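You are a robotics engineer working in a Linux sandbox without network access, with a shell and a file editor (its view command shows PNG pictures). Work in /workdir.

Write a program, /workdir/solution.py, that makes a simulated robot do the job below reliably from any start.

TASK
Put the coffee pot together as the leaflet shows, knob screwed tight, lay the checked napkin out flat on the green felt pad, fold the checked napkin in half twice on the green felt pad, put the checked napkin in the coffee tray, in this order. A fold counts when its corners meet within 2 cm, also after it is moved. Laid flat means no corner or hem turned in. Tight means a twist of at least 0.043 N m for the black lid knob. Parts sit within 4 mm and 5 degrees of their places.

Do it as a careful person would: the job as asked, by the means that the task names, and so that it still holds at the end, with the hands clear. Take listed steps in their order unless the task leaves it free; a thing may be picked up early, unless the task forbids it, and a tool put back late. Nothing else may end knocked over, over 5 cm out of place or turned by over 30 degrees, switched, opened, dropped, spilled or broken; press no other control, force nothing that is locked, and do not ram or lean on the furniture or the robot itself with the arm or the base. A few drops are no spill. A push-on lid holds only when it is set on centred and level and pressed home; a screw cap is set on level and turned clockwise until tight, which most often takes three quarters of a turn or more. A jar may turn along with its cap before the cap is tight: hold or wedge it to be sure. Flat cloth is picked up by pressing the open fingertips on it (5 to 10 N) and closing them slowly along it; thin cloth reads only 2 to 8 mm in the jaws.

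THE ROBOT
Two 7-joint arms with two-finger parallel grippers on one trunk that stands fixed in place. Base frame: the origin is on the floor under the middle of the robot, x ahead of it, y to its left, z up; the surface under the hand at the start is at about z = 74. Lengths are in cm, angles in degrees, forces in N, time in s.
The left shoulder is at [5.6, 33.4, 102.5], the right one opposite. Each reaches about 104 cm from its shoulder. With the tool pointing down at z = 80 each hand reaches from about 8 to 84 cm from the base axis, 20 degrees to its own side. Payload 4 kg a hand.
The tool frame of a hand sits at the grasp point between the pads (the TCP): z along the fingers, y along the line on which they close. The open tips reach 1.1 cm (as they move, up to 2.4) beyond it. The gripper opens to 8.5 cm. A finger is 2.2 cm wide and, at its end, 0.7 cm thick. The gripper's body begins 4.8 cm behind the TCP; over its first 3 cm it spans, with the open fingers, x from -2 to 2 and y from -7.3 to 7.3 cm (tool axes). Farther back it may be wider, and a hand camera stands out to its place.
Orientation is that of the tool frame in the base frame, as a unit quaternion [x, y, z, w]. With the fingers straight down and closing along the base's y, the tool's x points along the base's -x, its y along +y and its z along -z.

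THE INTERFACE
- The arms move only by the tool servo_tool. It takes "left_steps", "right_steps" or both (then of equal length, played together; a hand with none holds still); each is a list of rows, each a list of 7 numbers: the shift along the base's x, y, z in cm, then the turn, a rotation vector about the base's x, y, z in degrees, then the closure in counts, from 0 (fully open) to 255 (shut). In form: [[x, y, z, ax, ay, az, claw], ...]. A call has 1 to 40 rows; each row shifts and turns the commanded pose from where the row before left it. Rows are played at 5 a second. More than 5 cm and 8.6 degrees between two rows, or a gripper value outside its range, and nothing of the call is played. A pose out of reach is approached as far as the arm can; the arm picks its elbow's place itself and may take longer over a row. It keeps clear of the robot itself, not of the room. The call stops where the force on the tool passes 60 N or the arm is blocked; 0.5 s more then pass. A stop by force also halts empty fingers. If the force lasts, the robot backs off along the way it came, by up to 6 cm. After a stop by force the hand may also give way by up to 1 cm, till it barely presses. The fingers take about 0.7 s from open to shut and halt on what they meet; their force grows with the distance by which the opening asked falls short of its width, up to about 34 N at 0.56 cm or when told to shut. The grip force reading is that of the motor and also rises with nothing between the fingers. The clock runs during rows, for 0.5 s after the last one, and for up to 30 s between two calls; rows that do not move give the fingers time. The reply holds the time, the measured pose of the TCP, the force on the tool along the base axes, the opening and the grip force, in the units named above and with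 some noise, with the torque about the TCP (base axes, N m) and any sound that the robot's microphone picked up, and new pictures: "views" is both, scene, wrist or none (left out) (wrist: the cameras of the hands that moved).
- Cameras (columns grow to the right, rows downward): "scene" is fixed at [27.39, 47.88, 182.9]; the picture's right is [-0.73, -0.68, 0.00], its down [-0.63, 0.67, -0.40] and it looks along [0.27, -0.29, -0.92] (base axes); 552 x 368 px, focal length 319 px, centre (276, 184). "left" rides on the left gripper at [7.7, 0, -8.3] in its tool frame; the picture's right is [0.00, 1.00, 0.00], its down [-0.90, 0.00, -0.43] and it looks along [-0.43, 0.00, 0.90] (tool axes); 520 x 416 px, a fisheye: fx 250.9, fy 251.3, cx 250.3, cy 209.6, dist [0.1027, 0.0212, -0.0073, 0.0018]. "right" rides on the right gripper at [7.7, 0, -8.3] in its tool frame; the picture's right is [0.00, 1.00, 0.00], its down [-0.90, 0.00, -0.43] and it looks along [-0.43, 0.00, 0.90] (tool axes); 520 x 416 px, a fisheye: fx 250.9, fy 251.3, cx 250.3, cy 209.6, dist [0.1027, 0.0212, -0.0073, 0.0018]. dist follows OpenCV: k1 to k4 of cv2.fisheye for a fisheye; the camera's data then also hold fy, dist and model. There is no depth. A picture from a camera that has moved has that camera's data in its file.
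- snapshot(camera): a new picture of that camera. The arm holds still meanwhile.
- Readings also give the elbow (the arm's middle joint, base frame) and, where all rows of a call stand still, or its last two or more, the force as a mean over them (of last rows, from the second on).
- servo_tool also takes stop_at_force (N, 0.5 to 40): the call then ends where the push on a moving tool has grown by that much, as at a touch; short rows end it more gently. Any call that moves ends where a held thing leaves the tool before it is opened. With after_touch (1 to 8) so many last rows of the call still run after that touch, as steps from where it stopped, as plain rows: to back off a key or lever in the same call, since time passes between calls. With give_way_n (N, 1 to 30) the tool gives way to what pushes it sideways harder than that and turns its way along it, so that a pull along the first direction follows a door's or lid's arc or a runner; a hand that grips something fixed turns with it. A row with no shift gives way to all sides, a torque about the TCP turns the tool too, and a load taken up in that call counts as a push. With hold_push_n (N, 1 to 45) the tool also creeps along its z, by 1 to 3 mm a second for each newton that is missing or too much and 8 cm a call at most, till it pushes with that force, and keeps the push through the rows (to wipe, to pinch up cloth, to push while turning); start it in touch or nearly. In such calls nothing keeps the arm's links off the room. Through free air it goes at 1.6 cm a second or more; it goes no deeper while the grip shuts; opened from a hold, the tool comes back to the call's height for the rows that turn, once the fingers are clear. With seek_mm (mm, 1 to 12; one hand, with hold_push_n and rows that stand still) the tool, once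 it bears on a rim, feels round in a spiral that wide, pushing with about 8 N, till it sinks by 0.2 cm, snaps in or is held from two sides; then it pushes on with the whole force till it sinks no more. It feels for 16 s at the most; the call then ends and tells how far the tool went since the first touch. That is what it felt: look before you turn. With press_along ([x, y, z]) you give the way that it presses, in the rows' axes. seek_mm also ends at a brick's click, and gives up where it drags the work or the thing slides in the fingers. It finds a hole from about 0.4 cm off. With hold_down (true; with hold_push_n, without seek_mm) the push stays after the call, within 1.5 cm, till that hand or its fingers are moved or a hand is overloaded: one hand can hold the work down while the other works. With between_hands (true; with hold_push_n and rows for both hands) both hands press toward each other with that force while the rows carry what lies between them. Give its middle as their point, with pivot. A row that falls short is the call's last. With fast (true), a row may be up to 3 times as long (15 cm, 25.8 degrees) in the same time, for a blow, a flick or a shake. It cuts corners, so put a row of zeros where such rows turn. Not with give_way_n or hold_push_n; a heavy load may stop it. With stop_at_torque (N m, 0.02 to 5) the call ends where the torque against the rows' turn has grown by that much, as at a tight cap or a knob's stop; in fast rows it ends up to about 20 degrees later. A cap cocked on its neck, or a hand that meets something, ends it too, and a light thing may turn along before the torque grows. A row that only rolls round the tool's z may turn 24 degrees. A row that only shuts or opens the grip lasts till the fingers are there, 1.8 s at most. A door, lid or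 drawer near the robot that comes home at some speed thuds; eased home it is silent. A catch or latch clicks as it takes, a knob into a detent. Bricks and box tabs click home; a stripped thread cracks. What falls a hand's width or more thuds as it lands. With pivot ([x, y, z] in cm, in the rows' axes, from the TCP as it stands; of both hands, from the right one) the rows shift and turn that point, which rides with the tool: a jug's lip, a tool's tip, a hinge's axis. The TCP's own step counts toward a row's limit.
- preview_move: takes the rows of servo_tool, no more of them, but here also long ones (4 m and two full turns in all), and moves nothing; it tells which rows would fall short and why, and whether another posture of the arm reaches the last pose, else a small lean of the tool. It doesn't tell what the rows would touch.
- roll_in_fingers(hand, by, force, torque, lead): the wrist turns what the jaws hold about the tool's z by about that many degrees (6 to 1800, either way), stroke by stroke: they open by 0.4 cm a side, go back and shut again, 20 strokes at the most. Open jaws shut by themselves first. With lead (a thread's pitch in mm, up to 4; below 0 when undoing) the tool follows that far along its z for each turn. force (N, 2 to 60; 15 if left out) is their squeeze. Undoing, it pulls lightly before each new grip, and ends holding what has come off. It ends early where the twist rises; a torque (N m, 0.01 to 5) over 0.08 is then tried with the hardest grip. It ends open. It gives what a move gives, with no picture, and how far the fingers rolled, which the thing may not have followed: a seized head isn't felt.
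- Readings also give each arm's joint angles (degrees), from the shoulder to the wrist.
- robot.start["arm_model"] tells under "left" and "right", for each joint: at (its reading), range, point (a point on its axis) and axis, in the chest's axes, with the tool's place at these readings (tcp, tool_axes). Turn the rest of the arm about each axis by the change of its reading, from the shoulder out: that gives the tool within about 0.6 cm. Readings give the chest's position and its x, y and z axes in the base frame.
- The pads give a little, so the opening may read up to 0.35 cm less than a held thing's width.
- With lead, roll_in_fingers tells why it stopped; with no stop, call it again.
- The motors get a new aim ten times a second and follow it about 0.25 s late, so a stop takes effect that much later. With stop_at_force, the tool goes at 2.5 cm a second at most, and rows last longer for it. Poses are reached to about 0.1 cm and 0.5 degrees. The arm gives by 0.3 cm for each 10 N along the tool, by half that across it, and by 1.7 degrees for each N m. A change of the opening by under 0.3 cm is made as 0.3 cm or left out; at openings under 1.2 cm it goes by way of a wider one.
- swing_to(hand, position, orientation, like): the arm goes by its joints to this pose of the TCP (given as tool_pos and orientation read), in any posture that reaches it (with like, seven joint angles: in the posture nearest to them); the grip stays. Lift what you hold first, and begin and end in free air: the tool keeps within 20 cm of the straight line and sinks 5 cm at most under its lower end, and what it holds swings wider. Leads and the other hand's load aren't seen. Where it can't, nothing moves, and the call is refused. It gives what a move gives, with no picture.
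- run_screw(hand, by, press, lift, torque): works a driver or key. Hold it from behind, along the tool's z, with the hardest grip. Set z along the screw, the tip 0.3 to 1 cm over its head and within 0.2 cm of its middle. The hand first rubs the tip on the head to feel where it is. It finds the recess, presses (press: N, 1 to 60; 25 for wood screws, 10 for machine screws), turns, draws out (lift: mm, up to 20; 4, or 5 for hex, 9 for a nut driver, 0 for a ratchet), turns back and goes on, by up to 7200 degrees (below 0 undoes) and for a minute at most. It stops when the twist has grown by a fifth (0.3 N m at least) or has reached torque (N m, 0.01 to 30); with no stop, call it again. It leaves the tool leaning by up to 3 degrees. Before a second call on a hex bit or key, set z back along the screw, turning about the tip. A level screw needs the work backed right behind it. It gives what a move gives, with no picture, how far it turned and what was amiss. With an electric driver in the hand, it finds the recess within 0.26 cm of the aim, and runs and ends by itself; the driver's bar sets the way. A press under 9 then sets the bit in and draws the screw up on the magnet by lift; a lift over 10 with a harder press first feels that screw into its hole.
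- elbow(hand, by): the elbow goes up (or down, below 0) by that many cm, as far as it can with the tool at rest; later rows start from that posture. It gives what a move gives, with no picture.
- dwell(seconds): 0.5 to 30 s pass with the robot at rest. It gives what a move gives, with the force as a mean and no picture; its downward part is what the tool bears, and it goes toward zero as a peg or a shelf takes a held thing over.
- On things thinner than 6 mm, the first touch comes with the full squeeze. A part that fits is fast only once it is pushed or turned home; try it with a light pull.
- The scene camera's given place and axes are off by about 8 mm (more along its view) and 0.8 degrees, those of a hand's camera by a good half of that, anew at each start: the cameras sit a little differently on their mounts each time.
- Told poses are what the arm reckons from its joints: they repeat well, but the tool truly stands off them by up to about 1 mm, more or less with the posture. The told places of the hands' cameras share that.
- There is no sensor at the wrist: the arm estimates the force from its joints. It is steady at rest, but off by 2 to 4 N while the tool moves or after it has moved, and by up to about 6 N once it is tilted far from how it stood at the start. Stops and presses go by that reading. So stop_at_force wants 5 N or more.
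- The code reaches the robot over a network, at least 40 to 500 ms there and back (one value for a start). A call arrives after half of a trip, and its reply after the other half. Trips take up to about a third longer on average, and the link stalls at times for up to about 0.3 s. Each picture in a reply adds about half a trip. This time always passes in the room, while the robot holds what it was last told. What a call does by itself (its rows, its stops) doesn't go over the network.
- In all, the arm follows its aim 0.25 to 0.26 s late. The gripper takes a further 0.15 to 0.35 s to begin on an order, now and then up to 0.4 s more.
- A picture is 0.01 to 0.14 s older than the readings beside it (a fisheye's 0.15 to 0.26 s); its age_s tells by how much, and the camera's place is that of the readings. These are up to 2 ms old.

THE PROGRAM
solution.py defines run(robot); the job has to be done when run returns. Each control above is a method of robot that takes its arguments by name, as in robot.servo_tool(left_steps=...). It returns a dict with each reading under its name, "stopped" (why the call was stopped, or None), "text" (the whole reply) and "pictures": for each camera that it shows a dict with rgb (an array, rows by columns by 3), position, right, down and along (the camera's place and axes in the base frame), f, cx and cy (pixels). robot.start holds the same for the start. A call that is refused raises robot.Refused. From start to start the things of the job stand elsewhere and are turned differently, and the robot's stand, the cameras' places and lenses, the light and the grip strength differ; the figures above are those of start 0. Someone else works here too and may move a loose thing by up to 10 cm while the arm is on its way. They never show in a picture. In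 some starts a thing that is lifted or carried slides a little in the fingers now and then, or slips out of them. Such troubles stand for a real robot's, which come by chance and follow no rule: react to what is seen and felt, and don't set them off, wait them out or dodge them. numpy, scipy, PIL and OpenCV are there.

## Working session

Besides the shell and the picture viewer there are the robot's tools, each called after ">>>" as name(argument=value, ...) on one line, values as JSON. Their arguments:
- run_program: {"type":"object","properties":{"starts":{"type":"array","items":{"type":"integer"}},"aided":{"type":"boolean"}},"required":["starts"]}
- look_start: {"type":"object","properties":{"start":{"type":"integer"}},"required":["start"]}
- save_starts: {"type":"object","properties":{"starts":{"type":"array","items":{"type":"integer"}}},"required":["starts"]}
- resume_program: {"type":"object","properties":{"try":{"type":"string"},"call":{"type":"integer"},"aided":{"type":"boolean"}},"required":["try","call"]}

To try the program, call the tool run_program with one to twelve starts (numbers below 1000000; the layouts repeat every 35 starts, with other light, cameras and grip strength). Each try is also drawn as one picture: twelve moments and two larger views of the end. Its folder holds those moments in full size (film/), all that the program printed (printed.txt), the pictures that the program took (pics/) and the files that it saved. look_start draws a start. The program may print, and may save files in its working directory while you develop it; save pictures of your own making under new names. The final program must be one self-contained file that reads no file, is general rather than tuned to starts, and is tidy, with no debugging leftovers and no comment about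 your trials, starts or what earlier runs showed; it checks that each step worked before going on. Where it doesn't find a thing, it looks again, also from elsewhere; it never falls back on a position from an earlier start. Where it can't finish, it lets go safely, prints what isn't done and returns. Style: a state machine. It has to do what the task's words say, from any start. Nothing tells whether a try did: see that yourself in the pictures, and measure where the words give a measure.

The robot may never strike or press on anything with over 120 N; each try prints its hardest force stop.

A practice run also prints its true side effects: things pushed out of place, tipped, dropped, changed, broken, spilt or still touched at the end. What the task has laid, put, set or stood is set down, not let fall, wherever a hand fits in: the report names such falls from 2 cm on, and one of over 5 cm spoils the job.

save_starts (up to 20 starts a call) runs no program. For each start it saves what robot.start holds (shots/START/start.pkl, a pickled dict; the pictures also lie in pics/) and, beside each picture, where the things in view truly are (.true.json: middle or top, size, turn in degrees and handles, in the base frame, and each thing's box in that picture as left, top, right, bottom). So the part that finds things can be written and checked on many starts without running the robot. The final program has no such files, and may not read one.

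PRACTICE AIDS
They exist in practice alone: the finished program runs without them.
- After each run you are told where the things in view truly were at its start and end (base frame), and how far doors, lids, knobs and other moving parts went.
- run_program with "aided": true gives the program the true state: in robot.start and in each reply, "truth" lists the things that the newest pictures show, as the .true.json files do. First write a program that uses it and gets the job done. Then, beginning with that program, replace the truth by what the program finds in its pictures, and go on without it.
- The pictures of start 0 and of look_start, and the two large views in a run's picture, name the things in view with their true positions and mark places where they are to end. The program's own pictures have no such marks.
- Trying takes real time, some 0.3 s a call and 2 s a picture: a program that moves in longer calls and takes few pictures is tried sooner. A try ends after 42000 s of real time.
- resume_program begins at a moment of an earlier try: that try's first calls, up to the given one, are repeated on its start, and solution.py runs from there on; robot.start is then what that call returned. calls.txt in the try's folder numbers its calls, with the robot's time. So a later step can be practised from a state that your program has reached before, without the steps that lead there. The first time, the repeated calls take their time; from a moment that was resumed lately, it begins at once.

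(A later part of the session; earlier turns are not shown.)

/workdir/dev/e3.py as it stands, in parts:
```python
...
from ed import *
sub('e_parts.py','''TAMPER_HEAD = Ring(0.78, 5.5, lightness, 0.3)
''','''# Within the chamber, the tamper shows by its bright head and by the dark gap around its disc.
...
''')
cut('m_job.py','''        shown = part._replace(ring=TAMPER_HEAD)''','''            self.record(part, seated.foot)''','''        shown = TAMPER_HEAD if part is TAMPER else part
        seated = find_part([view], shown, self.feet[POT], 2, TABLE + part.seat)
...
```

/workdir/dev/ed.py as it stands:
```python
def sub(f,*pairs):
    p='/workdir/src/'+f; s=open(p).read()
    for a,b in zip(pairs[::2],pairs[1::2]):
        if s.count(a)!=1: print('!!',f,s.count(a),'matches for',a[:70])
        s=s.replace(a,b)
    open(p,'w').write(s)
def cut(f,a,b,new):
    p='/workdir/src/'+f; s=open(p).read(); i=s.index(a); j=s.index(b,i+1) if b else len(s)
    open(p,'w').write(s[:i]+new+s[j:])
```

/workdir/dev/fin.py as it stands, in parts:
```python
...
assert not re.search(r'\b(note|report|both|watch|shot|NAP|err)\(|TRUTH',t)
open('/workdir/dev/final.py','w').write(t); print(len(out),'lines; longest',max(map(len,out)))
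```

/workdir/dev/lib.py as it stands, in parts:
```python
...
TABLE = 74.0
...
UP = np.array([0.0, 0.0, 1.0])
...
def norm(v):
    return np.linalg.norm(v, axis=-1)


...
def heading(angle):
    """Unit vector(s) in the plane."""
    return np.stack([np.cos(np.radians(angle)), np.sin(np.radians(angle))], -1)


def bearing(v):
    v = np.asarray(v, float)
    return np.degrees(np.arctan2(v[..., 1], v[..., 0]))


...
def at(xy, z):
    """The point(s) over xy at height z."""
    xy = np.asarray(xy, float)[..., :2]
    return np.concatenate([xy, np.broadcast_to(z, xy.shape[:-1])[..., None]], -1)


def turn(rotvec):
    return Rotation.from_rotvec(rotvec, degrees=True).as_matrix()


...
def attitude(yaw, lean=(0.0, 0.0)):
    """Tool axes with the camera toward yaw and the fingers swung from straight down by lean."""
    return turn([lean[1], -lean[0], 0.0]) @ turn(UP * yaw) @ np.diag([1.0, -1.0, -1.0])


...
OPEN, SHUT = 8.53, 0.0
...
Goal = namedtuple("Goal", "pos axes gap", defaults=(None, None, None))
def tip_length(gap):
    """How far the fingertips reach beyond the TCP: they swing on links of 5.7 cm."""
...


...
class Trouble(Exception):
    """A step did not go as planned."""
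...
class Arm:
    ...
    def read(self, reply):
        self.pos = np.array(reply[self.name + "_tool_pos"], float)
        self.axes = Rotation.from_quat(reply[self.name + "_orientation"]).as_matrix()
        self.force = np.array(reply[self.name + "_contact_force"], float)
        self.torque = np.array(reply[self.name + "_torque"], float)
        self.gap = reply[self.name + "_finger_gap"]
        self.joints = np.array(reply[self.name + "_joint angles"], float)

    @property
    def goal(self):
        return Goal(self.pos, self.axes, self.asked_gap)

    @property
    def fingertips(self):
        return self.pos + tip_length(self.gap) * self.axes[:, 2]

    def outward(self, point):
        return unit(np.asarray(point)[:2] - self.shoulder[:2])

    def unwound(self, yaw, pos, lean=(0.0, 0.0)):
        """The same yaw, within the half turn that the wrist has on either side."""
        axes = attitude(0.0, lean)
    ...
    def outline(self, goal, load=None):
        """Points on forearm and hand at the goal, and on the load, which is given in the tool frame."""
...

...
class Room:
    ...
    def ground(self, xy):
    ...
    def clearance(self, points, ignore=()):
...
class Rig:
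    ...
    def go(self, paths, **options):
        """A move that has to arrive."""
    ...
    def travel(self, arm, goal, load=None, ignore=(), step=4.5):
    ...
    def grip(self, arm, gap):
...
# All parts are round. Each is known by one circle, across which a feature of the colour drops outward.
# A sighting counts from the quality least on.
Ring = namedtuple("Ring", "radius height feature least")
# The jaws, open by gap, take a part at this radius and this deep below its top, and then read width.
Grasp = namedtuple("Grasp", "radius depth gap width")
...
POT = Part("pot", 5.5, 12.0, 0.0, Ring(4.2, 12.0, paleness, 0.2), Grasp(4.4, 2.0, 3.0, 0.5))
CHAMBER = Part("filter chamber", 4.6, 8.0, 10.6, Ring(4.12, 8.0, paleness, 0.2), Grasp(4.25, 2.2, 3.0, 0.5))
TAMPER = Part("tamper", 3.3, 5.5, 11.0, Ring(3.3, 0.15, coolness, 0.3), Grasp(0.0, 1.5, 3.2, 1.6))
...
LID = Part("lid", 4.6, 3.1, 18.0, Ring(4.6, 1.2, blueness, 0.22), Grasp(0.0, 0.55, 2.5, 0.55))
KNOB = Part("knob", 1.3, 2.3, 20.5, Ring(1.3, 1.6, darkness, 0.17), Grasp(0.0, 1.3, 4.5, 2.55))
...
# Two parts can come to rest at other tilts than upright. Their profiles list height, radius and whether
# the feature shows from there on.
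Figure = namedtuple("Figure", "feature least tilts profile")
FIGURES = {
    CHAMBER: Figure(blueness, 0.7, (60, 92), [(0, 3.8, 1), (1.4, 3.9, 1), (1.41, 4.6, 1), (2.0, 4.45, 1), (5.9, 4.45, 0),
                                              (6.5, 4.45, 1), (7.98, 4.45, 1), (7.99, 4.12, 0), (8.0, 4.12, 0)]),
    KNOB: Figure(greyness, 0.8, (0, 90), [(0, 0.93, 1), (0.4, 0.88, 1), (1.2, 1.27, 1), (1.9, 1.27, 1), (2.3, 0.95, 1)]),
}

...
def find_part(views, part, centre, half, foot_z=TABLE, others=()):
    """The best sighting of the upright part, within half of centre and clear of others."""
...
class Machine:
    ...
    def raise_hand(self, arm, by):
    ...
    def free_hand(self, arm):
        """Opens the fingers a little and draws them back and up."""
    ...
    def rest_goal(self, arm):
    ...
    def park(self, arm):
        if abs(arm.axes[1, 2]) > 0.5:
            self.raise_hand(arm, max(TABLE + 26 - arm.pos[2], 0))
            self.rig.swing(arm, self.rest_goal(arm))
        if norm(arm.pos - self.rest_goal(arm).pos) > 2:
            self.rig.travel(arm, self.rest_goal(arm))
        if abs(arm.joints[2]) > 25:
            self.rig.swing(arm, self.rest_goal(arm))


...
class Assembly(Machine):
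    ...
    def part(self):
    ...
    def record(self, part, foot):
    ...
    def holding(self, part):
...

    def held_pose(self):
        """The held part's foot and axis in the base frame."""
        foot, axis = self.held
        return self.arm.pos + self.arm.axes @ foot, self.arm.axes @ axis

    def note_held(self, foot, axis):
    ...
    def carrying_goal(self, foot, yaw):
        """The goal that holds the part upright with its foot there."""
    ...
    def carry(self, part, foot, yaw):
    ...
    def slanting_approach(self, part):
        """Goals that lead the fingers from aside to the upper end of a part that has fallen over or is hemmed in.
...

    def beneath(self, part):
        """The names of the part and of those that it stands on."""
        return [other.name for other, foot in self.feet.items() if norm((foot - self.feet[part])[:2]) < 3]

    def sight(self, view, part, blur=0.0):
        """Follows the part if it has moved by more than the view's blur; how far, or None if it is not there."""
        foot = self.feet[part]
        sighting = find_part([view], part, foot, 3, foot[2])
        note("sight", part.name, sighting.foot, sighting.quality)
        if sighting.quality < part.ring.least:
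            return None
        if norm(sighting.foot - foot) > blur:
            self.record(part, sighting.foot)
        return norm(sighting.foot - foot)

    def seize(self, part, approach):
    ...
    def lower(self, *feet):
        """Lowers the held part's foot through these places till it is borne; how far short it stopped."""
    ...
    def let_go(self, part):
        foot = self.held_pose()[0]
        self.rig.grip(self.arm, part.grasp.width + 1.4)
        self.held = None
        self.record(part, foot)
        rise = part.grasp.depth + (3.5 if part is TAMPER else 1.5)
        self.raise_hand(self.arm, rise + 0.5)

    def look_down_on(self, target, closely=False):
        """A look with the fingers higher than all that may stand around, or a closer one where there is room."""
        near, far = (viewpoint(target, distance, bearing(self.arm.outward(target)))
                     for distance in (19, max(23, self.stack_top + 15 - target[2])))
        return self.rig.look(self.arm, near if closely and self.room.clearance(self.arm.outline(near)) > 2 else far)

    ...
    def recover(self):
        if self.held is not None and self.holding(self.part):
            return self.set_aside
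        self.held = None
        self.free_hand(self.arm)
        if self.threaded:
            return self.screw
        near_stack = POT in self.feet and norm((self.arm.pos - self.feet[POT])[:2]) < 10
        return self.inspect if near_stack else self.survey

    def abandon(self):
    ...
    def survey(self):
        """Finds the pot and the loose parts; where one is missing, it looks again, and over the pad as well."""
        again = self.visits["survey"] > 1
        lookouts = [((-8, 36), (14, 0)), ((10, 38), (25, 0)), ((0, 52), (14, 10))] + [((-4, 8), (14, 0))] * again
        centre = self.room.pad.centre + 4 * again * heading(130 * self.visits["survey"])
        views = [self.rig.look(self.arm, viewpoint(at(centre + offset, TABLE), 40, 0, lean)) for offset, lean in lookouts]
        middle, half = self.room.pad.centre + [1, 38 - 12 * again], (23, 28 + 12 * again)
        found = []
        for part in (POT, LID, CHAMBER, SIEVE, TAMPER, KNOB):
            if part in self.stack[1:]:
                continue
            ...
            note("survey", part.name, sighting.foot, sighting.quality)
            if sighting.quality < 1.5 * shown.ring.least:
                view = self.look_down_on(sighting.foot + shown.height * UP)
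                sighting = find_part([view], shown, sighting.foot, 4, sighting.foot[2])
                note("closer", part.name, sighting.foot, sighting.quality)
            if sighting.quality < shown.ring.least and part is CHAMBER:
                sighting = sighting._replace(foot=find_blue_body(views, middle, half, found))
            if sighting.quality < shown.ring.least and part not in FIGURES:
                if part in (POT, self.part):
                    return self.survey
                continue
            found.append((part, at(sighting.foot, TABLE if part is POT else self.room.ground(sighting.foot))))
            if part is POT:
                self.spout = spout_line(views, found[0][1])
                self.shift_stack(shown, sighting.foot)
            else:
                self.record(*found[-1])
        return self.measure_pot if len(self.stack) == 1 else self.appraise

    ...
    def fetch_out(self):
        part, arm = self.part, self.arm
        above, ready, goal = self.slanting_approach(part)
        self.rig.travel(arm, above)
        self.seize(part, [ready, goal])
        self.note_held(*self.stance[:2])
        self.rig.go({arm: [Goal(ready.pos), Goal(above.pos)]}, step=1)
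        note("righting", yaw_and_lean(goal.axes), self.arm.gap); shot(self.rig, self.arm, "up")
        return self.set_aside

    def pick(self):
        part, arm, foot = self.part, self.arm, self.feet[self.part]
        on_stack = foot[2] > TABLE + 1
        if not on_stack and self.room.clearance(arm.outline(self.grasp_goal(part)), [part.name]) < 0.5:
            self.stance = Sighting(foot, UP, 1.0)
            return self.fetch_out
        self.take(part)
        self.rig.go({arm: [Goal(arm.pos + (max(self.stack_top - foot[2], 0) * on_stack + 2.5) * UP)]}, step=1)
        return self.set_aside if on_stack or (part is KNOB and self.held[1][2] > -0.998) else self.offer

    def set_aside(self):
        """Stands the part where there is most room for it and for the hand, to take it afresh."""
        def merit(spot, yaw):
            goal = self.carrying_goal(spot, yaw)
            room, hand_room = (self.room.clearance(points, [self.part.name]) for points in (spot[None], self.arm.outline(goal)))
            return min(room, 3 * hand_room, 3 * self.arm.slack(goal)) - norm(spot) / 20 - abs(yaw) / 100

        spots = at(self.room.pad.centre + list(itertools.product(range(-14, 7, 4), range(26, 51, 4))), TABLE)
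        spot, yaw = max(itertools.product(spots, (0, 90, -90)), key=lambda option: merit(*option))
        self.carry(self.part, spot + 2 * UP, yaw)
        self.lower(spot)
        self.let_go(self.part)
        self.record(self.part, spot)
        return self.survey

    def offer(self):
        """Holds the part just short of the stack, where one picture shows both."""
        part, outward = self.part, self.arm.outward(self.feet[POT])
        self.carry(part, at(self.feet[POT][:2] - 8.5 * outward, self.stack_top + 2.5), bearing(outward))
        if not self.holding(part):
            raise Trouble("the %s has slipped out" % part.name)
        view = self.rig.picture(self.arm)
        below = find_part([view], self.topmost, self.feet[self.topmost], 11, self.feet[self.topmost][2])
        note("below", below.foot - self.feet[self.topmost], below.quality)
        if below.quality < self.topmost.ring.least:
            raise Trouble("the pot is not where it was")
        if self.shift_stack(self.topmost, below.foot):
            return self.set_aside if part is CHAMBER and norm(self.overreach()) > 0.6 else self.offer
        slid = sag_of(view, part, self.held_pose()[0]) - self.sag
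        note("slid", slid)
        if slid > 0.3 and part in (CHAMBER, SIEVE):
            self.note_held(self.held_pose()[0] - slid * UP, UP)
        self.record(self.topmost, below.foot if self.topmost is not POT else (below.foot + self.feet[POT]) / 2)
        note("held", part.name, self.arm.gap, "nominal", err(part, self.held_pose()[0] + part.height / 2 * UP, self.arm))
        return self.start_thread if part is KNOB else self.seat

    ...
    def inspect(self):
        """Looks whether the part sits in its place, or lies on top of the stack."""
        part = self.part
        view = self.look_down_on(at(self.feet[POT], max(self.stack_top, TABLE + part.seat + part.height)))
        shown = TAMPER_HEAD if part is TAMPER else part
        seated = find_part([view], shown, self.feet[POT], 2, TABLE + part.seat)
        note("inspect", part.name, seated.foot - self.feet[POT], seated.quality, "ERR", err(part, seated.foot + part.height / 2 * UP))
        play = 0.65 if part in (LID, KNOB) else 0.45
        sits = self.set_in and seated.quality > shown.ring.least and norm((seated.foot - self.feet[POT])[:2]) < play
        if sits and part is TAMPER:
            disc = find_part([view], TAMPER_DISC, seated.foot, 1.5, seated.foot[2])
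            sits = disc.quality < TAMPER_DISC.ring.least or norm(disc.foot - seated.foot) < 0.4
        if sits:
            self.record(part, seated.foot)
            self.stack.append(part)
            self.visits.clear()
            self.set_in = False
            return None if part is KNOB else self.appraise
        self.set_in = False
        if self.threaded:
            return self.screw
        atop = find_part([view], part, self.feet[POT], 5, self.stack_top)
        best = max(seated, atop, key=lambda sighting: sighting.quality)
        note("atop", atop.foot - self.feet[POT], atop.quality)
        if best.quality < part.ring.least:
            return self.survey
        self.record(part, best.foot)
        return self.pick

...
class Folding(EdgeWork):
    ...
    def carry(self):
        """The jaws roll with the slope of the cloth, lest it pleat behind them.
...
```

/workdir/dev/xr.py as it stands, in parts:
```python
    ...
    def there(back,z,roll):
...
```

```bash
cd /workdir; cp -r src dev/src_bak13; cat > /tmp/e1.py <<'EOF'
import sys; sys.path.insert(0,'/workdir/dev')
from ed import *
sub('e_parts.py','''# the feature shows from there on.
Figure = namedtuple("Figure", "feature least tilts profile")
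FIGURES = {
    CHAMBER: Figure(blueness, 0.7, (60, 92), [(0, 3.8, 1), (1.4, 3.9, 1), (1.41, 4.6, 1), (2.0, 4.45, 1), (5.9, 4.45, 0),
                                              (6.5, 4.45, 1), (7.98, 4.45, 1), (7.99, 4.12, 0), (8.0, 4.12, 0)]),
    KNOB: Figure(greyness, 0.8, (0, 90), [(0, 0.93, 1), (0.4, 0.88, 1), (1.2, 1.27, 1), (1.9, 1.27, 1), (2.3, 0.95, 1)]),
}''','''# the feature shows from there on. At the height of their waist the jaws can span them.
Figure = namedtuple("Figure", "feature least tilts waist profile")
FIGURES = {
    CHAMBER: Figure(blueness, 0.7, (60, 92), -0.2, [(0, 3.8, 1), (1.4, 3.9, 1), (1.41, 4.6, 1), (2.0, 4.45, 1), (5.9, 4.45, 0),
                                                    (6.5, 4.45, 1), (7.98, 4.45, 1), (7.99, 4.12, 0), (8.0, 4.12, 0)]),
    KNOB: Figure(greyness, 0.8, (0, 90), 1.5, [(0, 0.93, 1), (0.4, 0.88, 1), (1.2, 1.27, 1), (1.9, 1.27, 1), (2.3, 0.95, 1)]),
}''',
'''# A sighting counts from the quality least on.
Ring = namedtuple("Ring", "radius height feature least")
''','''# A sighting counts from the quality least on; right where the part is expected, a fainter one will do.
Ring = namedtuple("Ring", "radius height feature least")
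FAINTER = 0.65
''')
sub('m_job.py','''        if abs(arm.axes[1, 2]) > 0.5:
            self.raise_hand(arm, max(TABLE + 26 - arm.pos[2], 0))
            self.rig.swing(arm, self.rest_goal(arm))
        if norm(arm.pos - self.rest_goal(arm).pos) > 2:
            self.rig.travel(arm, self.rest_goal(arm))
        if abs(arm.joints[2]) > 25:
            self.rig.swing(arm, self.rest_goal(arm))
''','''        """Takes the hand to its place of rest. Out of an awkward posture, it rises over everything and swings there."""
        rest = self.rest_goal(arm)
        if abs(arm.axes[1, 2]) < 0.5 and norm(arm.pos - rest.pos) > 2:
            with contextlib.suppress(Trouble):
                self.rig.travel(arm, rest)
        if norm(arm.pos - rest.pos) > 2 or abs(arm.joints[2]) > 25:
            self.raise_hand(arm, max(TABLE + 29 - arm.pos[2], 0))
            self.rig.swing(arm, rest)
''',
'''    def held_pose(self):
''','''    @property
    def laden(self):
        return self.held is not None and self.arm.asked_gap == SHUT and self.arm.gap > 0.2

    def held_pose(self):
''',
'''    def beneath(self, part):
''','''    def straddling_approach(self, part):
        """Goals that lead the fingers from above to both sides of a fallen part's waist."""
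        (foot, axis, _), arm = self.stance, self.arm
        way, square = bearing(axis), round(np.degrees(np.arcsin(axis[2])))
        gap = min(2 * part.radius + 2, OPEN)
        options = []
        for swing, lean, roll in itertools.product((0, 180), range(square, 50, 10), range(-24, 25, 8)):
            axes = turn(roll * axis) @ attitude(way + swing, lean * heading(way))
            goals = [Goal(foot + FIGURES[part].waist * axis + (beyond - tip_length(gap - 1)) * axes[:, 2], axes, gap)
                     for beyond in (-part.radius - 2, 0.8)]
            room = min(min(self.room.clearance(arm.outline(goal), [part.name]), 2) for goal in goals)
            slack = min(map(arm.slack, goals))
            if arm.outline(goals[1])[:, 2].min() > self.feet[part][2] + 0.1:
                options.append((room + 5 * min(slack, 0.3) - (lean + abs(roll)) / 40, goals))
        return max(options, key=lambda option: option[0])[1]

    def beneath(self, part):
''',
'''        if sighting.quality < part.ring.least:
            return None
        if norm(sighting.foot - foot) > blur:
            self.record(part, sighting.foot)
        return norm(sighting.foot - foot)
''','''        moved = norm(sighting.foot - foot)
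        if sighting.quality < part.ring.least * (FAINTER if moved < 0.4 else 1):
            return None
        if moved > blur:
            self.record(part, sighting.foot)
        return moved
''',
'''        self.rig.grip(self.arm, part.grasp.width + 1.4)
''','''        self.rig.grip(self.arm, max(self.arm.gap, part.grasp.width) + 1.4)
''',
'''    def look_down_on(self, target, closely=False):
''','''    def set_down(self, offsets):
        """Sets the held part down at that offset from the pad's middle where there is most room for it and for the hand."""
        def merit(spot, yaw):
            goal = self.carrying_goal(spot, yaw)
            room, hand_room = (self.room.clearance(points, [self.part.name]) for points in (spot[None], self.arm.outline(goal)))
            return min(room, 3 * hand_room, 3 * self.arm.slack(goal)) - norm(spot) / 20 - abs(yaw) / 100

        spots = [at(xy, self.room.ground(xy)) for xy in self.room.pad.centre + list(offsets)]
        spot, yaw = max(itertools.product(spots, (0, 90, -90)), key=lambda option: merit(*option))
        self.carry(self.part, spot + 2 * UP, yaw)
        self.lower(spot)
        self.let_go(self.part)
        self.record(self.part, spot)

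    def look_down_on(self, target, closely=False):
''',
'''        if self.held is not None and self.holding(self.part):
            return self.set_aside
        self.held = None
        self.free_hand(self.arm)
        if self.threaded:
            return self.screw
        near_stack = POT in self.feet and norm((self.arm.pos - self.feet[POT])[:2]) < 10
        return self.inspect if near_stack else self.survey
''','''        if self.laden:
            return self.set_aside
        self.held = None
        self.free_hand(self.arm)
        near_stack = POT in self.feet and norm((self.arm.pos - self.feet[POT])[:2]) < 10
        if self.visits["recover"] % 3 == 0:
            self.park(self.arm)
        return self.screw if self.threaded else self.inspect if near_stack else self.survey
''',
'''        if self.held is not None and self.holding(self.part):
            self.set_aside()
''','''        if self.laden:
            self.set_aside()
''',
'''        """Finds the pot and the loose parts; where one is missing, it looks again, and over the pad as well."""
''','''        """Finds the pot and the loose parts; where one is missing, it looks again, also over the pad and on the stack."""
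''',
'''                if part in (POT, self.part):
                    return self.survey
''','''                if part in (POT, self.part):
                    return self.inspect if again and POT in self.feet else self.survey
''',
'''        above, ready, goal = self.slanting_approach(part)
        self.rig.travel(arm, above)
''','''        above, ready, goal = self.slanting_approach(part)
        if self.stance.axis[2] < 1 and min(arm.slack(ready), arm.slack(goal)) < 0:
            return self.bring_near
        self.rig.travel(arm, above)
''',
'''    def pick(self):
''','''    def bring_near(self):
        """Carries a fallen part that is too far out to be righted over to the pad, lying as it does."""
        (foot, axis, _), part, arm = self.stance, self.part, self.arm
        ready, goal = self.straddling_approach(part)
        self.rig.travel(arm, ready)
        self.rig.go({arm: [goal]}, stop_at_force=10)
        self.rig.grip(arm, SHUT)
        self.note_held(at(foot + part.height / 2 * axis, self.feet[part][2]), UP)
        if arm.gap < part.radius:
            raise Trouble("the jaws read %.1f cm across the %s" % (arm.gap, part.name))
        self.raise_hand(arm, 2.5)
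        self.set_down([(-10, 8)])
        self.raise_hand(arm, part.radius)
        return self.appraise

    def pick(self):
''',
'''        seated = find_part([view], shown, self.feet[POT], 2, TABLE + part.seat)
''','''        seated = find_part([view], shown, self.feet[POT], 2 if part in (TAMPER, KNOB) else 11, TABLE + part.seat)
''',
'''        play = 0.65 if part in (LID, KNOB) else 0.45
        sits = self.set_in and seated.quality > shown.ring.least and norm((seated.foot - self.feet[POT])[:2]) < play
''','''        play, least = 0.65 if part in (LID, KNOB) else 0.45, shown.ring.least * (FAINTER if part is KNOB else 1)
        sits = self.set_in and seated.quality > least and norm((seated.foot - self.feet[POT])[:2]) < play
''')
cut('m_job.py','''        """Stands the part where there is most room for it and for the hand, to take it afresh."""''','''    def offer(self):''','''        """Stands the part on the table, to take it afresh."""
        self.set_down(itertools.product(range(-14, 7, 4), range(26, 51, 4)))
        return self.survey

''')
EOF
python3 /tmp/e1.py; cat dev/ed.py; grep -n "def set_aside" -A10 src/m_job.py; cat src/z_dev.py; cat dev/lib.py; sed -n 55,75p runs/117_start22/calls.txt; cat runs/117_start22/printed.txt | head -20
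```

```text
def sub(f,*pairs):
    p='/workdir/src/'+f; s=open(p).read()
    for a,b in zip(pairs[::2],pairs[1::2]):
        if s.count(a)!=1: print('!!',f,s.count(a),'matches for',a[:70])
        s=s.replace(a,b)
    open(p,'w').write(s)
def cut(f,a,b,new):
    p='/workdir/src/'+f; s=open(p).read(); i=s.index(a); j=s.index(b,i+1) if b else len(s)
    open(p,'w').write(s[:i]+new+s[j:])
440:    def set_aside(self):
441-        """Stands the part on the table, to take it afresh."""
442-        self.set_down(itertools.product(range(-14, 7, 4), range(26, 51, 4)))
443-        return self.survey
444-
445-    def offer(self):
446-        """Holds the part just short of the stack, where one picture shows both."""
447-        part, outward = self.part, self.arm.outward(self.feet[POT])
448-        self.carry(part, at(self.feet[POT][:2] - 8.5 * outward, self.stack_top + 2.5), bearing(outward))
449-        if not self.holding(part):
450-            raise Trouble("the %s has slipped out" % part.name)


# ---- development only
import pickle as _pk, time as _tm, traceback as _tb
_LOG=[]; _F=open('log.txt','w'); _T0=_tm.time(); TRUTH={}; _CLK=[0]
def note(*a):
    s=' '.join(np.array2string(x,precision=2,suppress_small=True,max_line_width=300).replace('\n','') if isinstance(x,np.ndarray) else f'{x:.2f}' if isinstance(x,float) else str(x) for x in a)
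    _F.write(f'[{_CLK[0]:.0f}|{_tm.time()-_T0:.0f}] '+s+'\n'); _F.flush()
class _Spy:
    def __init__(s,r):
        s._r=r; s.Refused=r.Refused; s.start=dict(r.start); s.n=0
        if 'left_tool_pos' not in s.start: s.start.update(r.dwell(seconds=.5)); s.n=1
        if 'arm_model' not in s.start: s.start['arm_model']=_MODEL
        s._truth(s.start)
    def _truth(s,r):
        t=r.get('truth')
        if isinstance(t,dict): t=t.get('things')
        for a in t or []: TRUTH[a['name']]=a
    def __getattr__(s,k):
        f=getattr(s._r,k)
        def g(**kw):
            r=f(**kw); s.n+=1; s._truth(r)
            if k!='snapshot' and 'clock' in r:
                _CLK[0]=r['clock']
                hs=[h for h in('left','right') if h+'_steps' in kw or kw.get('hand')==h] or ['left','right']
                note(f'   #{s.n}',k,{a:b for a,b in kw.items() if 'steps' not in a and a not in('orientation','like','position','hand')} or '',*[f"|{h[0]} {r[h+'_tool_pos']} F{r[h+'_contact_force']} T{r[h+'_torque'][2]} g{r[h+'_finger_gap']} q{np.round(r[h+'_joint angles']).astype(int).tolist()} E{r[h+'_elbow'][1]:.0f}" for h in hs],('STOP '+r['stopped'][:90]) if r['stopped'] else '',
                  ' / '.join(l for l in r['text'].split('\n') if not l.startswith(('left','right','clock','chest','truth')))[:400])
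            return r
        return g
_pic=Rig.picture
def _picture(s,arm):
    v=_pic(s,arm); import sys
    f=sys._getframe(1); tag=[]
    while f and len(tag)<4: tag.append(f.f_code.co_name); f=f.f_back
    d=dict(v.__dict__); d['tool']=tuple(v.tool); d.pop('free'); d['rgb']=cv2.imencode('.png',v.rgb)[1]
    _LOG.append(dict(view=d,arm=arm.name,mount=arm.mount.copy(),tag=getattr(s,'tag',None) or '<'.join(tag),truth=dict(TRUTH),call=s.robot.n)); note(f'   #{s.robot.n} pic',len(_LOG)-1,arm.name,_LOG[-1]['tag'])
    return v
Rig.picture=_picture
_NAMES={'pot':'blue enamel pot','filter chamber':'filter chamber','tamper':'coffee tamper','water sieve':'water sieve','lid':'enamel lid','knob':'black lid knob'}
def err(part,centre,arm=None):
    t=TRUTH.get(_NAMES[part.name]); return None if t is None else np.r_[(centre-t['centre'])@(np.eye(3) if arm is None else arm.axes),t['tilt']]
def _wrap(cls):
    import functools
    r=cls.run
    class C(Counter):
        def __setitem__(s,k,v): note('STATE',k,v); Counter.__setitem__(s,k,v)
    def run(s): s.visits=C(); return r(s)
    cls.run=run
_wrap(Machine)
_print=print
def print(*a): note('PRINT',*a); _print(' '.join(map(str,a))[:110] if 'Error' not in str(a) else a[0])
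_run=run
def run(robot):
    try: _run(_Spy(robot))
    except Exception: note(_tb.format_exc()); print(_tb.format_exc()[-600:])
    finally: _pk.dump(_LOG,open('log.pkl','wb')); note('end'); _F.flush()
_MODEL={'left': {'point': [[6.0, 33.0, -12.84], [5.62, 33.38, 0.0], [13.08, 41.57, 17.9], [20.69, 48.84, 36.13], [36.96, 36.12, 33.21], [45.36, 29.88, 31.55], [45.38, 29.89, 14.81]], 'tcp': [45.4, 29.91, 0.6]}, 'right': {'point': [[6.0, -33.0, -12.84], [6.3, -33.45, 0.0], [11.54, -30.74, 20.2], [15.99, -27.03, 40.44], [29.9, -12.36, 35.34], [37.18, -5.12, 32.73], [37.25, -5.12, 15.98]], 'tcp': [37.31, -5.14, 1.78]}}
def keep(rig): note('KEEP',repr(dict(pad=[np.array(a).tolist() for a in rig.room.pad],tray=[np.array(a).tolist() for a in rig.room.tray],mounts=[a.mount.tolist() for a in rig.arms],posts={k:[(np.array(p[0]).tolist(),float(p[1]),float(p[2])) for p in v] for k,v in rig.room.posts.items()})))
def report(what,shape):
    c=np.array(TRUTH.get('checked napkin',{}).get('own_corners',np.zeros((4,3)))); d=np.sort(norm(c[:,None]-c)[np.triu_indices(4,1)])
    note(what,'gaps',d[:2] if what=='FOLD1' else d[-1],'hems',shape.hems,'miss',shape.missing,shape.waviness,c)
def NAP(): return np.array(TRUTH.get('checked napkin',{}).get('own_corners',np.zeros((4,3))))
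def shot(rig,arm,what):
    rig.tag='trial'; rig.picture(arm); rig.tag=None; c=NAP(); note('TRIAL',what,[a.gap for a in rig.arms],c)
def both(rig,what,arms):
    if PICS:
        rig.tag='trial'
        for a in arms: rig.picture(a)
    rig.tag=None; note('TRIAL',what,[a.gap for a in rig.arms],NAP())
def watch(rig,what):
    if PICS>1 and what=='turn': rig.travel(rig.left, viewpoint(at(rig.right.pos, TABLE), 45, -90, 50 * heading(-90)))
    if PICS>1 and what=='hang': rig.travel(rig.left, rig.left.within_reach(viewpoint(at(rig.room.tray.centre, TABLE+8), 48, -70, 60 * heading(-70))))
    both(rig,what,rig.arms if PICS>1 else [rig.right])
PICS=globals().get('PICS',1)
"""Puts the coffee pot together, then spreads, folds and stows the checked napkin.

Lengths are in cm, angles in degrees, forces in N, all in the robot's base frame.
The file runs from the ground up: geometry, cameras, arms, perception, and last the
state machine that does the job.
"""
import contextlib
import itertools
from collections import Counter, namedtuple

import cv2
import numpy as np
from scipy import ndimage
from scipy.optimize import least_squares
from scipy.spatial.transform import Rotation

TABLE = 74.0
PAD_TOP = TABLE + 0.4
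TABLE_EDGE = -22.0  # from the middle of the pad
UP = np.array([0.0, 0.0, 1.0])


# ---------------------------------------------------------------- geometry

def norm(v):
    return np.linalg.norm(v, axis=-1)


def unit(v):
    v = np.asarray(v, float)
    return v / (norm(v)[..., None] + 1e-12)


def heading(angle):
    """Unit vector(s) in the plane."""
    return np.stack([np.cos(np.radians(angle)), np.sin(np.radians(angle))], -1)


def bearing(v):
    v = np.asarray(v, float)
    return np.degrees(np.arctan2(v[..., 1], v[..., 0]))


def wrap(angle, period=360.0):
    return (angle + period / 2) % period - period / 2


def at(xy, z):
    """The point(s) over xy at height z."""
    xy = np.asarray(xy, float)[..., :2]
    return np.concatenate([xy, np.broadcast_to(z, xy.shape[:-1])[..., None]], -1)


def turn(rotvec):
    return Rotation.from_rotvec(rotvec, degrees=True).as_matrix()


def rotvec_of(matrix):
    return Rotation.from_matrix(matrix).as_rotvec(degrees=True)


def attitude(yaw, lean=(0.0, 0.0)):
    """Tool axes with the camera toward yaw and the fingers swung from straight down by lean."""
    return turn([lean[1], -lean[0], 0.0]) @ turn(UP * yaw) @ np.diag([1.0, -1.0, -1.0])


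def yaw_and_lean(axes):
    """Inverse of attitude."""
    lean = unit(axes[:2, 2]) * np.degrees(np.arccos(np.clip(-axes[2, 2], -1, 1)))
    return float(bearing(turn([-lean[1], lean[0], 0.0]) @ axes[:, 0])), lean


# ---------------------------------------------------------------- the hand and its camera

OPEN, SHUT = 8.53, 0.0
CAMERA_AT = np.array([7.7, 0.0, -8.3])
CAMERA_LEAN = 40  # the hand may lean so far with its camera underneath before that nears the table

Goal = namedtuple("Goal", "pos axes gap", defaults=(None, None, None))


def tip_length(gap):
    """How far the fingertips reach beyond the TCP: they swing on links of 5.7 cm."""
    return 2.4 - 5.715 + np.sqrt(5.715 ** 2 - (gap / 2 - 0.62) ** 2)


def box_points(xs, ys, zs, count=3):
    return np.array(list(itertools.product(*(np.linspace(*span, count) for span in (xs, ys, zs)))))


def gripper_solids(gap, count=3):
    """Convex pieces of the gripper as points in the tool frame: body, fingertips, fingers and links."""
    half, tip = gap / 2, tip_length(gap)
    solids = [box_points((-3.2, 3.2), (-4.0, 4.0), (-12.0, -7.0), count)]
    for side in ([1, 1, 1], [1, -1, 1]):
        knuckle = box_points((-1.5, 1.5), (half, half + 3.0), (tip - 5.8, tip - 4.2), count)
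        solids += [side * box_points((-1.1, 1.1), (half, half + 0.8), (tip - 4.0, tip), count),
                   side * np.r_[box_points((-1.1, 1.1), (half, half + 1.4), (tip - 2.5, tip - 1.5), count), knuckle],
                   side * np.r_[box_points((-2.0, 2.0), (0.6, 6.8), (-9.5, -8.0), count), knuckle]]
    return solids


class View:
    """A picture from a hand's fisheye camera, with the correction of that camera's mount."""

    def __init__(self, picture, arm):
        self.rgb = np.ascontiguousarray(picture["rgb"], np.uint8)
        self.focal = np.array([picture["f"], picture["fy"]])
        self.middle = np.array([picture["cx"], picture["cy"]]) - 0.5
        self.lens = np.r_[np.array(picture["dist"])[::-1], 1.0]
        u, _, v = np.linalg.svd(np.c_[picture["right"], picture["down"], picture["along"]])
        self.told = np.array(picture["position"], float), u @ v
        self.tool = Goal(arm.pos, arm.axes, arm.gap)
        self.remount(arm.mount)
        self.mask_hand(4 if arm.mount.any() else 20)

    def remount(self, mount):
        """mount: shift (cm) and turn (degrees) of the camera from its told place, in its own axes."""
        origin, axes = self.told
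        self.origin, self.axes = origin + axes @ mount[:3], axes @ turn(mount[3:])

    def mask_hand(self, margin):
        """Marks the pixels that show the room and not the camera's own gripper."""
        self.free = np.zeros(self.rgb.shape[:2], np.uint8)
        cv2.circle(self.free, tuple(map(int, self.middle)), int(1.17 * self.focal[0]), 1, -1)
        for solid in gripper_solids(self.tool.gap, 4):
            hull = cv2.convexHull(self.project(self.tool.pos + solid @ self.tool.axes.T).astype(np.int32))
            cv2.fillConvexPoly(self.free, hull, 0)
            cv2.polylines(self.free, [hull], True, 0, 2 * margin)

    def project(self, points):
        local = (np.asarray(points, float) - self.origin) @ self.axes
        off_axis = norm(local[..., :2]) + 1e-9
        angle = np.minimum(np.arctan2(off_axis, local[..., 2]), 1.5)
        radius = angle * np.polyval(self.lens, angle ** 2)
        return local[..., :2] * (radius / off_axis)[..., None] * self.focal + self.middle

    def rays(self, pixels):
        flat = (np.asarray(pixels, float) - self.middle) / self.focal
        angles = np.linspace(0, 1.5, 1500)
        angle = np.interp(norm(flat), angles * np.polyval(self.lens, angles ** 2), angles)
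        return np.concatenate([unit(flat) * np.sin(angle)[..., None], np.cos(angle)[..., None]], -1) @ self.axes.T

    def on_plane(self, pixels, z):
        rays = self.rays(pixels)
        return self.origin + rays * ((z - self.origin[2]) / rays[..., 2])[..., None]

    def colours(self, points):
        """The colours at a two-dimensional array of points, and which of them are in sight."""
        pixels = self.project(points).astype(np.float32)
        rgb = cv2.remap(self.rgb.astype(np.float32), pixels, None, cv2.INTER_LINEAR, borderMode=cv2.BORDER_REPLICATE)
        return rgb, cv2.remap(self.free, pixels, None, cv2.INTER_NEAREST) > 0


class Chart:
    """A square raster over the table: rows run along x, columns along y."""

    def __init__(self, centre, half, cell):
        self.cell = cell
        self.corner = np.asarray(centre, float)[:2] - half
        self.xy = self.place(np.moveaxis(np.indices((int(2 * half / cell) + 1,) * 2), 0, -1))

    def place(self, index):
        return self.corner + np.asarray(index) * self.cell

    def read(self, layer, xy):
        """A layer's values at the given places; zero beyond the chart."""
        index = (np.asarray(xy)[..., :2] - self.corner) / self.cell
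        values = ndimage.map_coordinates(np.asarray(layer, np.float32), index.reshape(-1, 2).T, order=1)
        return values.reshape(index.shape[:-1])

    def blur(self, layer, sigma):
        return cv2.GaussianBlur(np.asarray(layer, np.float32), (0, 0), sigma / self.cell)

    def depth(self, mask):
        """How far inside the mask each cell lies."""
        return self.cell * cv2.distanceTransform(mask.astype(np.uint8), cv2.DIST_L2, 5)

    def peak(self, layer):
        index = np.unravel_index(np.argmax(layer), layer.shape)
        return self.place(index), float(layer[index])


def lightness(rgb):
    return np.log(rgb.mean(-1) + 15)


def blueness(rgb):
    return (rgb[..., 2] - rgb[..., 0]) / (rgb[..., 2] + rgb[..., 0] + 30)


def greenness(rgb):
    return (rgb[..., 1] - np.maximum(rgb[..., 0], rgb[..., 2] * 0.9)) / (rgb[..., 1] + 20)


def redness(rgb):
    return (rgb[..., 0] + rgb[..., 2] - 2 * rgb[..., 1]) / (rgb.sum(-1) + 45)


def yellowness(rgb):
    return (rgb[..., 1] - rgb[..., 2]) / (rgb[..., 1] + rgb[..., 2] + 30)


def largest(mask):
    labels, count = ndimage.label(mask)
    return labels == 1 + np.argmax(np.bincount(labels.ravel(), minlength=2)[1:]) if count else mask


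def falling_edges(view, points, outward, reach, feature, least):
    """Pixels where the feature drops most along short lines through the points, and which lines have one."""
    offsets = np.linspace(-reach, reach, 41)
    rgb, seen = view.colours(points[:, None] + offsets[:, None] * outward[:, None])
    pixel = norm(points.mean(0) - view.origin) / view.focal[0]
    sigma = max(0.8 * pixel / (offsets[1] - offsets[0]), 0.7)
    drop = -2.5 * sigma * ndimage.gaussian_filter1d(feature(rgb), sigma, axis=1, order=1, mode="nearest")
    best = np.argmax(drop[:, 1:-1], 1) + 1
    before, top, after = (drop[np.arange(len(best)), best + k] for k in (-1, 0, 1))
    fine = best + np.clip(0.5 * (after - before) / np.maximum(2 * top - before - after, 1e-9), -1, 1)
    found = seen.all(1) & (top > least) & (top >= before) & (top >= after)
    return view.project(points + np.interp(fine, range(41), offsets)[:, None] * outward), found


# ---------------------------------------------------------------- arms

WRIST_AND_CAMERA = np.concatenate([box_points((5.0, 10.3), (-2.5, 2.5), (-13.0, -7.0)),
                                   box_points((4.0, 8.0), (-4.5, 4.5), (-22.0, -15.0))]
                                  + [at(4.6 * heading(np.arange(0, 360, 45)), z) for z in range(-35, -10, 4)])
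< truncated lines 322-1960 >
....ends - self.pad.centre) @ self.pad.axes[1]))
        return {arm: [goal(arm, sides[arm], *station) for station in stations] for arm in self.hands}

    # The states.

    def begin(self):
        return self.assess

    def recover(self):
        following = super().recover()
        if self.visits["recover"] > 2:
            raise Spoilt("the napkin's end cannot be taken")
        return following

    def assess(self):
        self.measure()
        if self.turned and self.pad.beyond(self.ends).max() > 0:
            return self.draw_back
        self.check_size(self.folds, self.turned)
        return self.slide_to_edge if self.turned else self.quarter_turn

    def draw_back(self):
        self.slide(*([*self.shape.centre + ahead * self.pad.axes[0], self.shape.yaw] for ahead in (0, 7)))
        return self.assess

    def quarter_turn(self):
        """Turns the piece clockwise, which brings its loose corners to the near right."""
        middle = self.pad.place([-0.5, -0.5])
        self.slide([*self.shape.centre, self.shape.yaw + 90], [*middle, 80], [*middle, -2])
        self.turned = True
        return self.assess

    def slide_to_edge(self):
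        centre = self.pad.place([TABLE_EDGE - self.overhang + self.length / 2, (-2.6, -7, -5)[self.folds]])
        ready = Rectangle(centre, self.pad.yaw, self.piece.size)
        for _ in range(3):
            self.slide(*([*piece.centre, piece.yaw] for piece in (self.piece, ready)))
            views = [self.view_napkin()] * 2
            far = self.follow(views, FAR, ready.corners[FAR], 5)
            self.ends = self.follow(views, NEAR, carried(self.shape.corners[NEAR], self.shape.corners[FAR], far), 1.7)
            note("astray", self.ends - ready.corners[NEAR], self.ends, NAP())
            if (np.abs(self.ends - ready.corners[NEAR]) < [0.6 if self.folds else 0.3, 1.5]).all():
                return self.grip_end
        return self.assess

    def grip_end(self):
        """The lower fingers come up the table's face under the drooping corners, and stroke them outward."""
        rig, droop = self.rig, self.overhang + 0.5
        for arm, (goal,) in self.at_edge((-2, -8, 21, 7.5, 4)).items():
            rig.swing(arm, goal)
        rig.go(self.at_edge((0, -1.8, 3, 7.5, 4)))
        rig.go(self.at_edge((1.9, -1.8, 1, 7.5, 8), (1.7, -1.8, -droop, 7.5, 10), (JAWS_OUT, 3.6, -2.5 - droop, 7.5, 10)), step=1.2, rest=1)
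        both(rig, "in", self.hands)
        rig.go(self.at_edge((JAWS_OUT, self.bite + 0.4, -1.6, 6, 6), (JAWS_OUT, self.bite, 0, 2.2, 2)), step=0.3, rest=2)
        both(rig, "up", self.hands)
        for arm, path in reversed(self.at_edge((JAWS_OUT, self.bite, 0, SHUT, 2)).items()):
            rig.go({arm: path}, step=0.6, rest=4)
        both(rig, "shut", self.hands)
        self.check_hold(self.hands)
        return self.carry


class Folding(EdgeWork):
    """Halves the napkin by turning its near end over onto its far end."""

    def __init__(self, rig, leeway, folds):
        self.folds = folds
        super().__init__(rig, leeway)

    def over_piece(self, far, *stations, inside=EdgeWork.bite, gap=SHUT):
        """Paths that take the near corners through the stations (back from the far corners, height, flip, most lean).

        Where the two ends differ in width, the loose corners of a folded piece, on the right, are the ones to meet.
        """
        left, right = far
        half = self.piece.size[1] / 2
        end = Rectangle(right + half * unit(left - right) if self.folds else (left + right) / 2, bearing(left - right) - 90, None)
        spare = dict(zip(self.hands, TABLE_EDGE - JAWS_OUT - (self.ends - self.pad.centre) @ self.pad.axes[0]))

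        def goal(arm, back, height, flip, most):
            tips = at(end.place([-back - spare[arm], arm.side * (half - inside)]) - CREEP[self.folds], PAD_TOP + height)
            options = []
            for lean, short in sorted(itertools.product(range(most, -15, -5), range(0, 60, 10)), key=lambda way: way[1] - way[0]):
                wide = side_goal(arm, tips + [0, arm.side * (inside + 0.5), 0], lean, flip - short)
                options.append((min(self.ease(arm, wide), 90 - arm.posture(wide)[6]), lean, flip - short))
                if options[-1][0] > 0.2:
                    break
            return side_goal(arm, tips, *max(options)[1:], gap)

        return {arm: [goal(arm, *station) for station in stations] for arm in self.hands}

    # The states.

    def carry(self):
        """The jaws roll with the slope of the cloth, lest it pleat behind them.

        Lifting draws the far end nearer, so on the way down the cameras look where that has come to rest.
        """
        rig, trail = self.rig, (22.3, 20.9)[self.folds]
        far = self.ends + (self.overhang + trail - (2.8, 1)[self.folds]) * self.pad.axes[0]
        self.bear(self.over_piece(far, (trail + 0.5, 5, 20, 60), (trail, 17, 70, 75), (17, 15.2, 90, 75), (13, 13.8, 102, 75),
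                                  (9.5, 12.3, 114, 75), (8, 11.4, 140, 60)), step=1.5, rest=2)
        far = self.follow([rig.picture(arm) for arm in rig.arms], FAR, far, 1.9)
        note("TRIAL top", np.array(far), NAP())
        self.room.napkin = np.mean(far, 0) - SIDE / 4 * self.pad.axes[0]
        self.bear(self.over_piece(far, (6, 9.7, 127, 75), (3.3, 6.6, 140, 72), (1.6, 4.2, 152, 66), (0, 1.2, 172, 56)), step=1.0, rest=1)
        both(rig, "down", self.hands)
        self.release(self.hands)
        both(rig, "out", self.hands)
        rig.move(self.over_piece(far, (12, 22, 100, 45), inside=-4, gap=2.8))
        for arm in rig.arms:
            rig.swing(arm, self.rest_goal(arm))
        return self.check

    def check(self):
        """Layers that miss each other make the piece too long, leave a step in its corner, or shift its pattern."""
        if not self.folds:
            self.room.flat = self.cloth
        self.measure()
        self.check_size(self.folds + 1, False)
        excess = self.shape.hems[::2 - self.folds].max() - SIDE / 2 - (0.85, 1.25)[self.folds]
        step = self.shape.missing[FAR[self.folds:]].max()
        behind = setback(self.room.flat, self.cloth, self.shape.corners[1]) if self.folds else 0
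        if max(excess, step - (1.15, 0.8)[self.folds], step + behind - 1.3) > self.leeway:
            raise Spoilt("the corners of the fold do not meet")


class Stowing(EdgeWork):
    """Holds the napkin's four corners together and tows it by them: over the table, over the rim and into the tray."""

    folds, bite = 2, 2.8

    def __init__(self, rig, leeway):
        super().__init__(rig, leeway)
        self.arm = rig.right
        self.hands = [self.arm]
        self.onward = None

    def towing_goal(self, tips, way, most):
        """The goal for towing that way. The jaws lean ahead as far as they can, lest the held corners hang back over the rest."""
        yaw = min(way + 140, bearing(self.arm.outward(tips)) + 160)
        options = []
        for ahead, aside in sorted(itertools.product(range(most, -30, -5), range(0, 45, 5)), key=lambda lean: abs(lean[1] - 20) / 4 - lean[0]):
            goal = fingertips_at(tips, attitude(yaw, ahead * heading(yaw + 90) - aside * heading(yaw)), SHUT)
            options.append((self.ease(self.arm, goal), goal))
            if options[-1][0] > 0.3:
                break
        return max(options, key=lambda option: option[0])[1]

    def tow_path(self):
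        """Goals that swing the napkin round, draw it along a curve into the tray, and lower its corners there.

        The napkin cuts the bend, so the curve ends a little wide of the tray's middle.
        """
        tray, start, onward = self.room.tray, self.piece.centre, self.onward
        end = tray.centre + np.interp(onward, [15, 60], [0.3, 2.0]) * heading(-45)
        controls = np.array([start, start + 10 * heading(-50), end - 22 * heading(onward), end])
        shares = np.linspace(0, 1, 200)[:, None]
        curve = np.array([1, 3, 3, 1]) * shares ** np.arange(4) * (1 - shares) ** np.arange(3, -1, -1) @ controls
        middles, ways = np.r_[[start] * 3, curve[19::15]], np.r_[-110, -85, -60, bearing(np.diff(curve, axis=0))[18::15]]
        path = []
        for count, (middle, way) in enumerate(zip(middles, ways)):
            tips = middle + np.interp(count, [10, 15], [9, 5.5]) * heading(way)
            height = np.interp(tray.beyond(tips), [4, 14], [np.interp(count, [12, 15], [8.5, 5.5]), 2.5])
            path.append(self.towing_goal(at(tips, TABLE + height), way, max(50 - 5 * count, 20)))
        return path + [self.towing_goal(at(tips + 1.5 * heading(onward), TRAY_FLOOR + 1), onward, 20)]

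    # The states.

    def begin(self):
        return self.assess if self.sight_tray(self.room.tray.centre + self.search_shift("begin")) else self.begin

    def carry(self):
        """Brings the left hand's camera to where it keeps the tray in sight, and sets out for one of its diagonals.

        The shorter the way, the more the napkin lags behind the bend.
        """
        tray = self.room.tray
        self.rig.travel(self.rig.left, Goal(at(self.pad.place([-4, 12]), TABLE + 47), attitude(45, (25, -25)), OPEN))
        lag = np.interp(tray.centre[0] - self.pad.centre[0], [15, 27], [8, -8])
        self.onward = wrap(tray.yaw + lag + 20, 90) + 18
        self.turned = False
        self.bear({self.arm: self.tow_path()[:9]}, step=1.5, rest=1)
        return self.tow

    def tow(self):
        """Goes on by a few stations toward where the tray is now; over the last few the arm hides it."""
        arm, before = self.arm, self.room.tray
        tray = find_tray(self.rig.picture(self.rig.left), before.centre, self.pad, 12, 0.55)
        if tray and norm(tray.centre - before.centre) > 1.5:
            self.room.tray = tray
            self.onward += wrap(tray.yaw - before.yaw, 90)
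        *path, last, _ = self.tow_path()
        ahead = [goal for goal in path if norm(goal.pos - last.pos) < norm(arm.pos - last.pos) - 2] + [last]
        arriving = len(ahead) < 6
        self.bear({arm: [Goal(at(arm.pos, max(arm.pos[2], ahead[0].pos[2])))] + ahead[:5 if arriving else 3]}, step=1.5, rest=2)
        self.check_hold([arm])
        return self.lay_down if arriving else self.tow

    def lay_down(self):
        arm, onward = self.arm, self.onward
        watch(self.rig, "towed")
        self.bear({arm: self.tow_path()[-1:]}, step=0.8)
        watch(self.rig, "low")
        outward = unit(heading(onward) + heading(yaw_and_lean(arm.axes)[0] - 90))
        sweep = [(0, 0.3)] * 4 + [(2.5, 0.3), (4, 3), (3, 9)]
        self.bear({arm: [arm.within_reach(Goal(arm.pos + at(ahead * outward, up), arm.axes, 2.0)) for ahead, up in sweep]}, step=0.8)
        return self.check

    def check(self):
        view = self.view_tray(self.room.tray.centre)
        self.room.tray = tray = find_tray(view, self.room.tray.centre, self.pad, 12, 0.55) or self.room.tray
        cloth = StowedCloth(view, tray.centre, self.room)
        shape = cloth.quadrangle()
        leading = np.argmax(shape.corners @ heading(self.onward))
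        step, behind = shape.missing[leading] - 1.1, setback(self.room.flat, cloth, shape.corners[leading]) - 0.9
        likeness = max(find_again(self.cloth.view, view, at(self.shape.centre, TRAY_FLOOR + 0.5), cloth.centre, 2.5, turned, 6)[1]
                       for turned in range(120, 240, 2))
        c = NAP(); note("TRAY", likeness, norm(c[:, None] - c).max(), c, cloth.area, step, (cloth.centre - tray.centre) @ tray.axes.T, Rectangle.around(cloth.outline))
        if not 0.86 < cloth.area / (SIDE / 2) ** 2 < 1.2 or likeness < 0.75 or max(step, behind) > self.leeway:
            raise Spoilt("the napkin does not lie folded in the tray")


# ---------------------------------------------------------------- the job

class Job(Machine):
    """The steps of the task in their order, each done by a machine of its own."""

    patience = 10
    DUTIES = ("putting the coffee pot together", "laying the napkin out flat", "folding the napkin twice",
              "putting the napkin in the tray")

    def __init__(self, rig):
        super().__init__(rig)
        self.done = 0

    @property
    def leeway(self):
        """The folds are judged strictly at first, and a little less so with each new attempt."""
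        return 0.035 * (self.visits["spread"] - 1)

    def step(self, machine, following, done):
        """Runs a step's machine. A napkin that has come into disorder is laid out anew."""
        try:
            if not machine.run():
                return self.withdraw
        except Spoilt as spoilt:
            print(spoilt)
            self.done = 1
            return self.spread
        self.done = done
        return following

    # The states.

    def begin(self):
        return self.step(Bearings(self.rig), self.assemble, 0)

    def assemble(self):
        return self.step(Assembly(self.rig), self.spread, 1)

    def spread(self):
        return self.step(Spreading(self.rig), self.fold, 2)

    def fold(self):
        return self.step(Folding(self.rig, self.leeway, 0), self.fold_again, 2)

    def fold_again(self):
        return self.step(Folding(self.rig, self.leeway, 1), self.stow, 3)

    def stow(self):
        return self.step(Stowing(self.rig, self.leeway), self.withdraw, 4)

    def withdraw(self):
        for arm in self.rig.arms:
            self.park(arm)

    def recover(self):
        self.abandon()
        return self.withdraw


def run(robot):
    job = Job(Rig(robot))
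    job.run()
    if job.done < len(job.DUTIES):
        print("Not done: %s." % "; ".join(job.DUTIES[job.done:]))
55 103.0 s servo_tool
56 103.0 s snapshot
57 106.2 s servo_tool
58 106.3 s snapshot
59 111.6 s servo_tool
60 111.7 s snapshot
61 116.6 s servo_tool
62 116.6 s snapshot
63 119.5 s servo_tool
64 119.6 s snapshot
65 123.8 s servo_tool
66 125.0 s servo_tool
67 126.3 s servo_tool
68 127.5 s servo_tool
69 128.8 s servo_tool
70 132.5 s servo_tool
71 132.6 s snapshot
72 134.6 s servo_tool
73 134.7 s snapshot
74 136.7 s servo_tool
75 136.8 s snapshot
offer: stopped in row 8 (left hand): the held thing left the tool; the commanded pose is now the measured one
fetch_out: the move fell short
fetch_out: the move fell short
fetch_out: the move fell short
fetch_out: the move fell short
fetch_out: the move fell short
fetch_out: the move fell short
fetch_out: the move fell short
withdraw: no clear way for the left hand
withdraw: no clear way for the left hand
withdraw: no clear way for the left hand
withdraw: no clear way for the left hand
withdraw: no clear way for the left hand
withdraw: no clear way for the left hand
withdraw: no clear way for the left hand
withdraw: no clear way for the left hand
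withdraw: no clear way for the left hand
withdraw: no clear way for the left hand
Not done: putting the coffee pot together; laying the napkin out flat; folding the napkin twice; putting the napkin in the tray.
```

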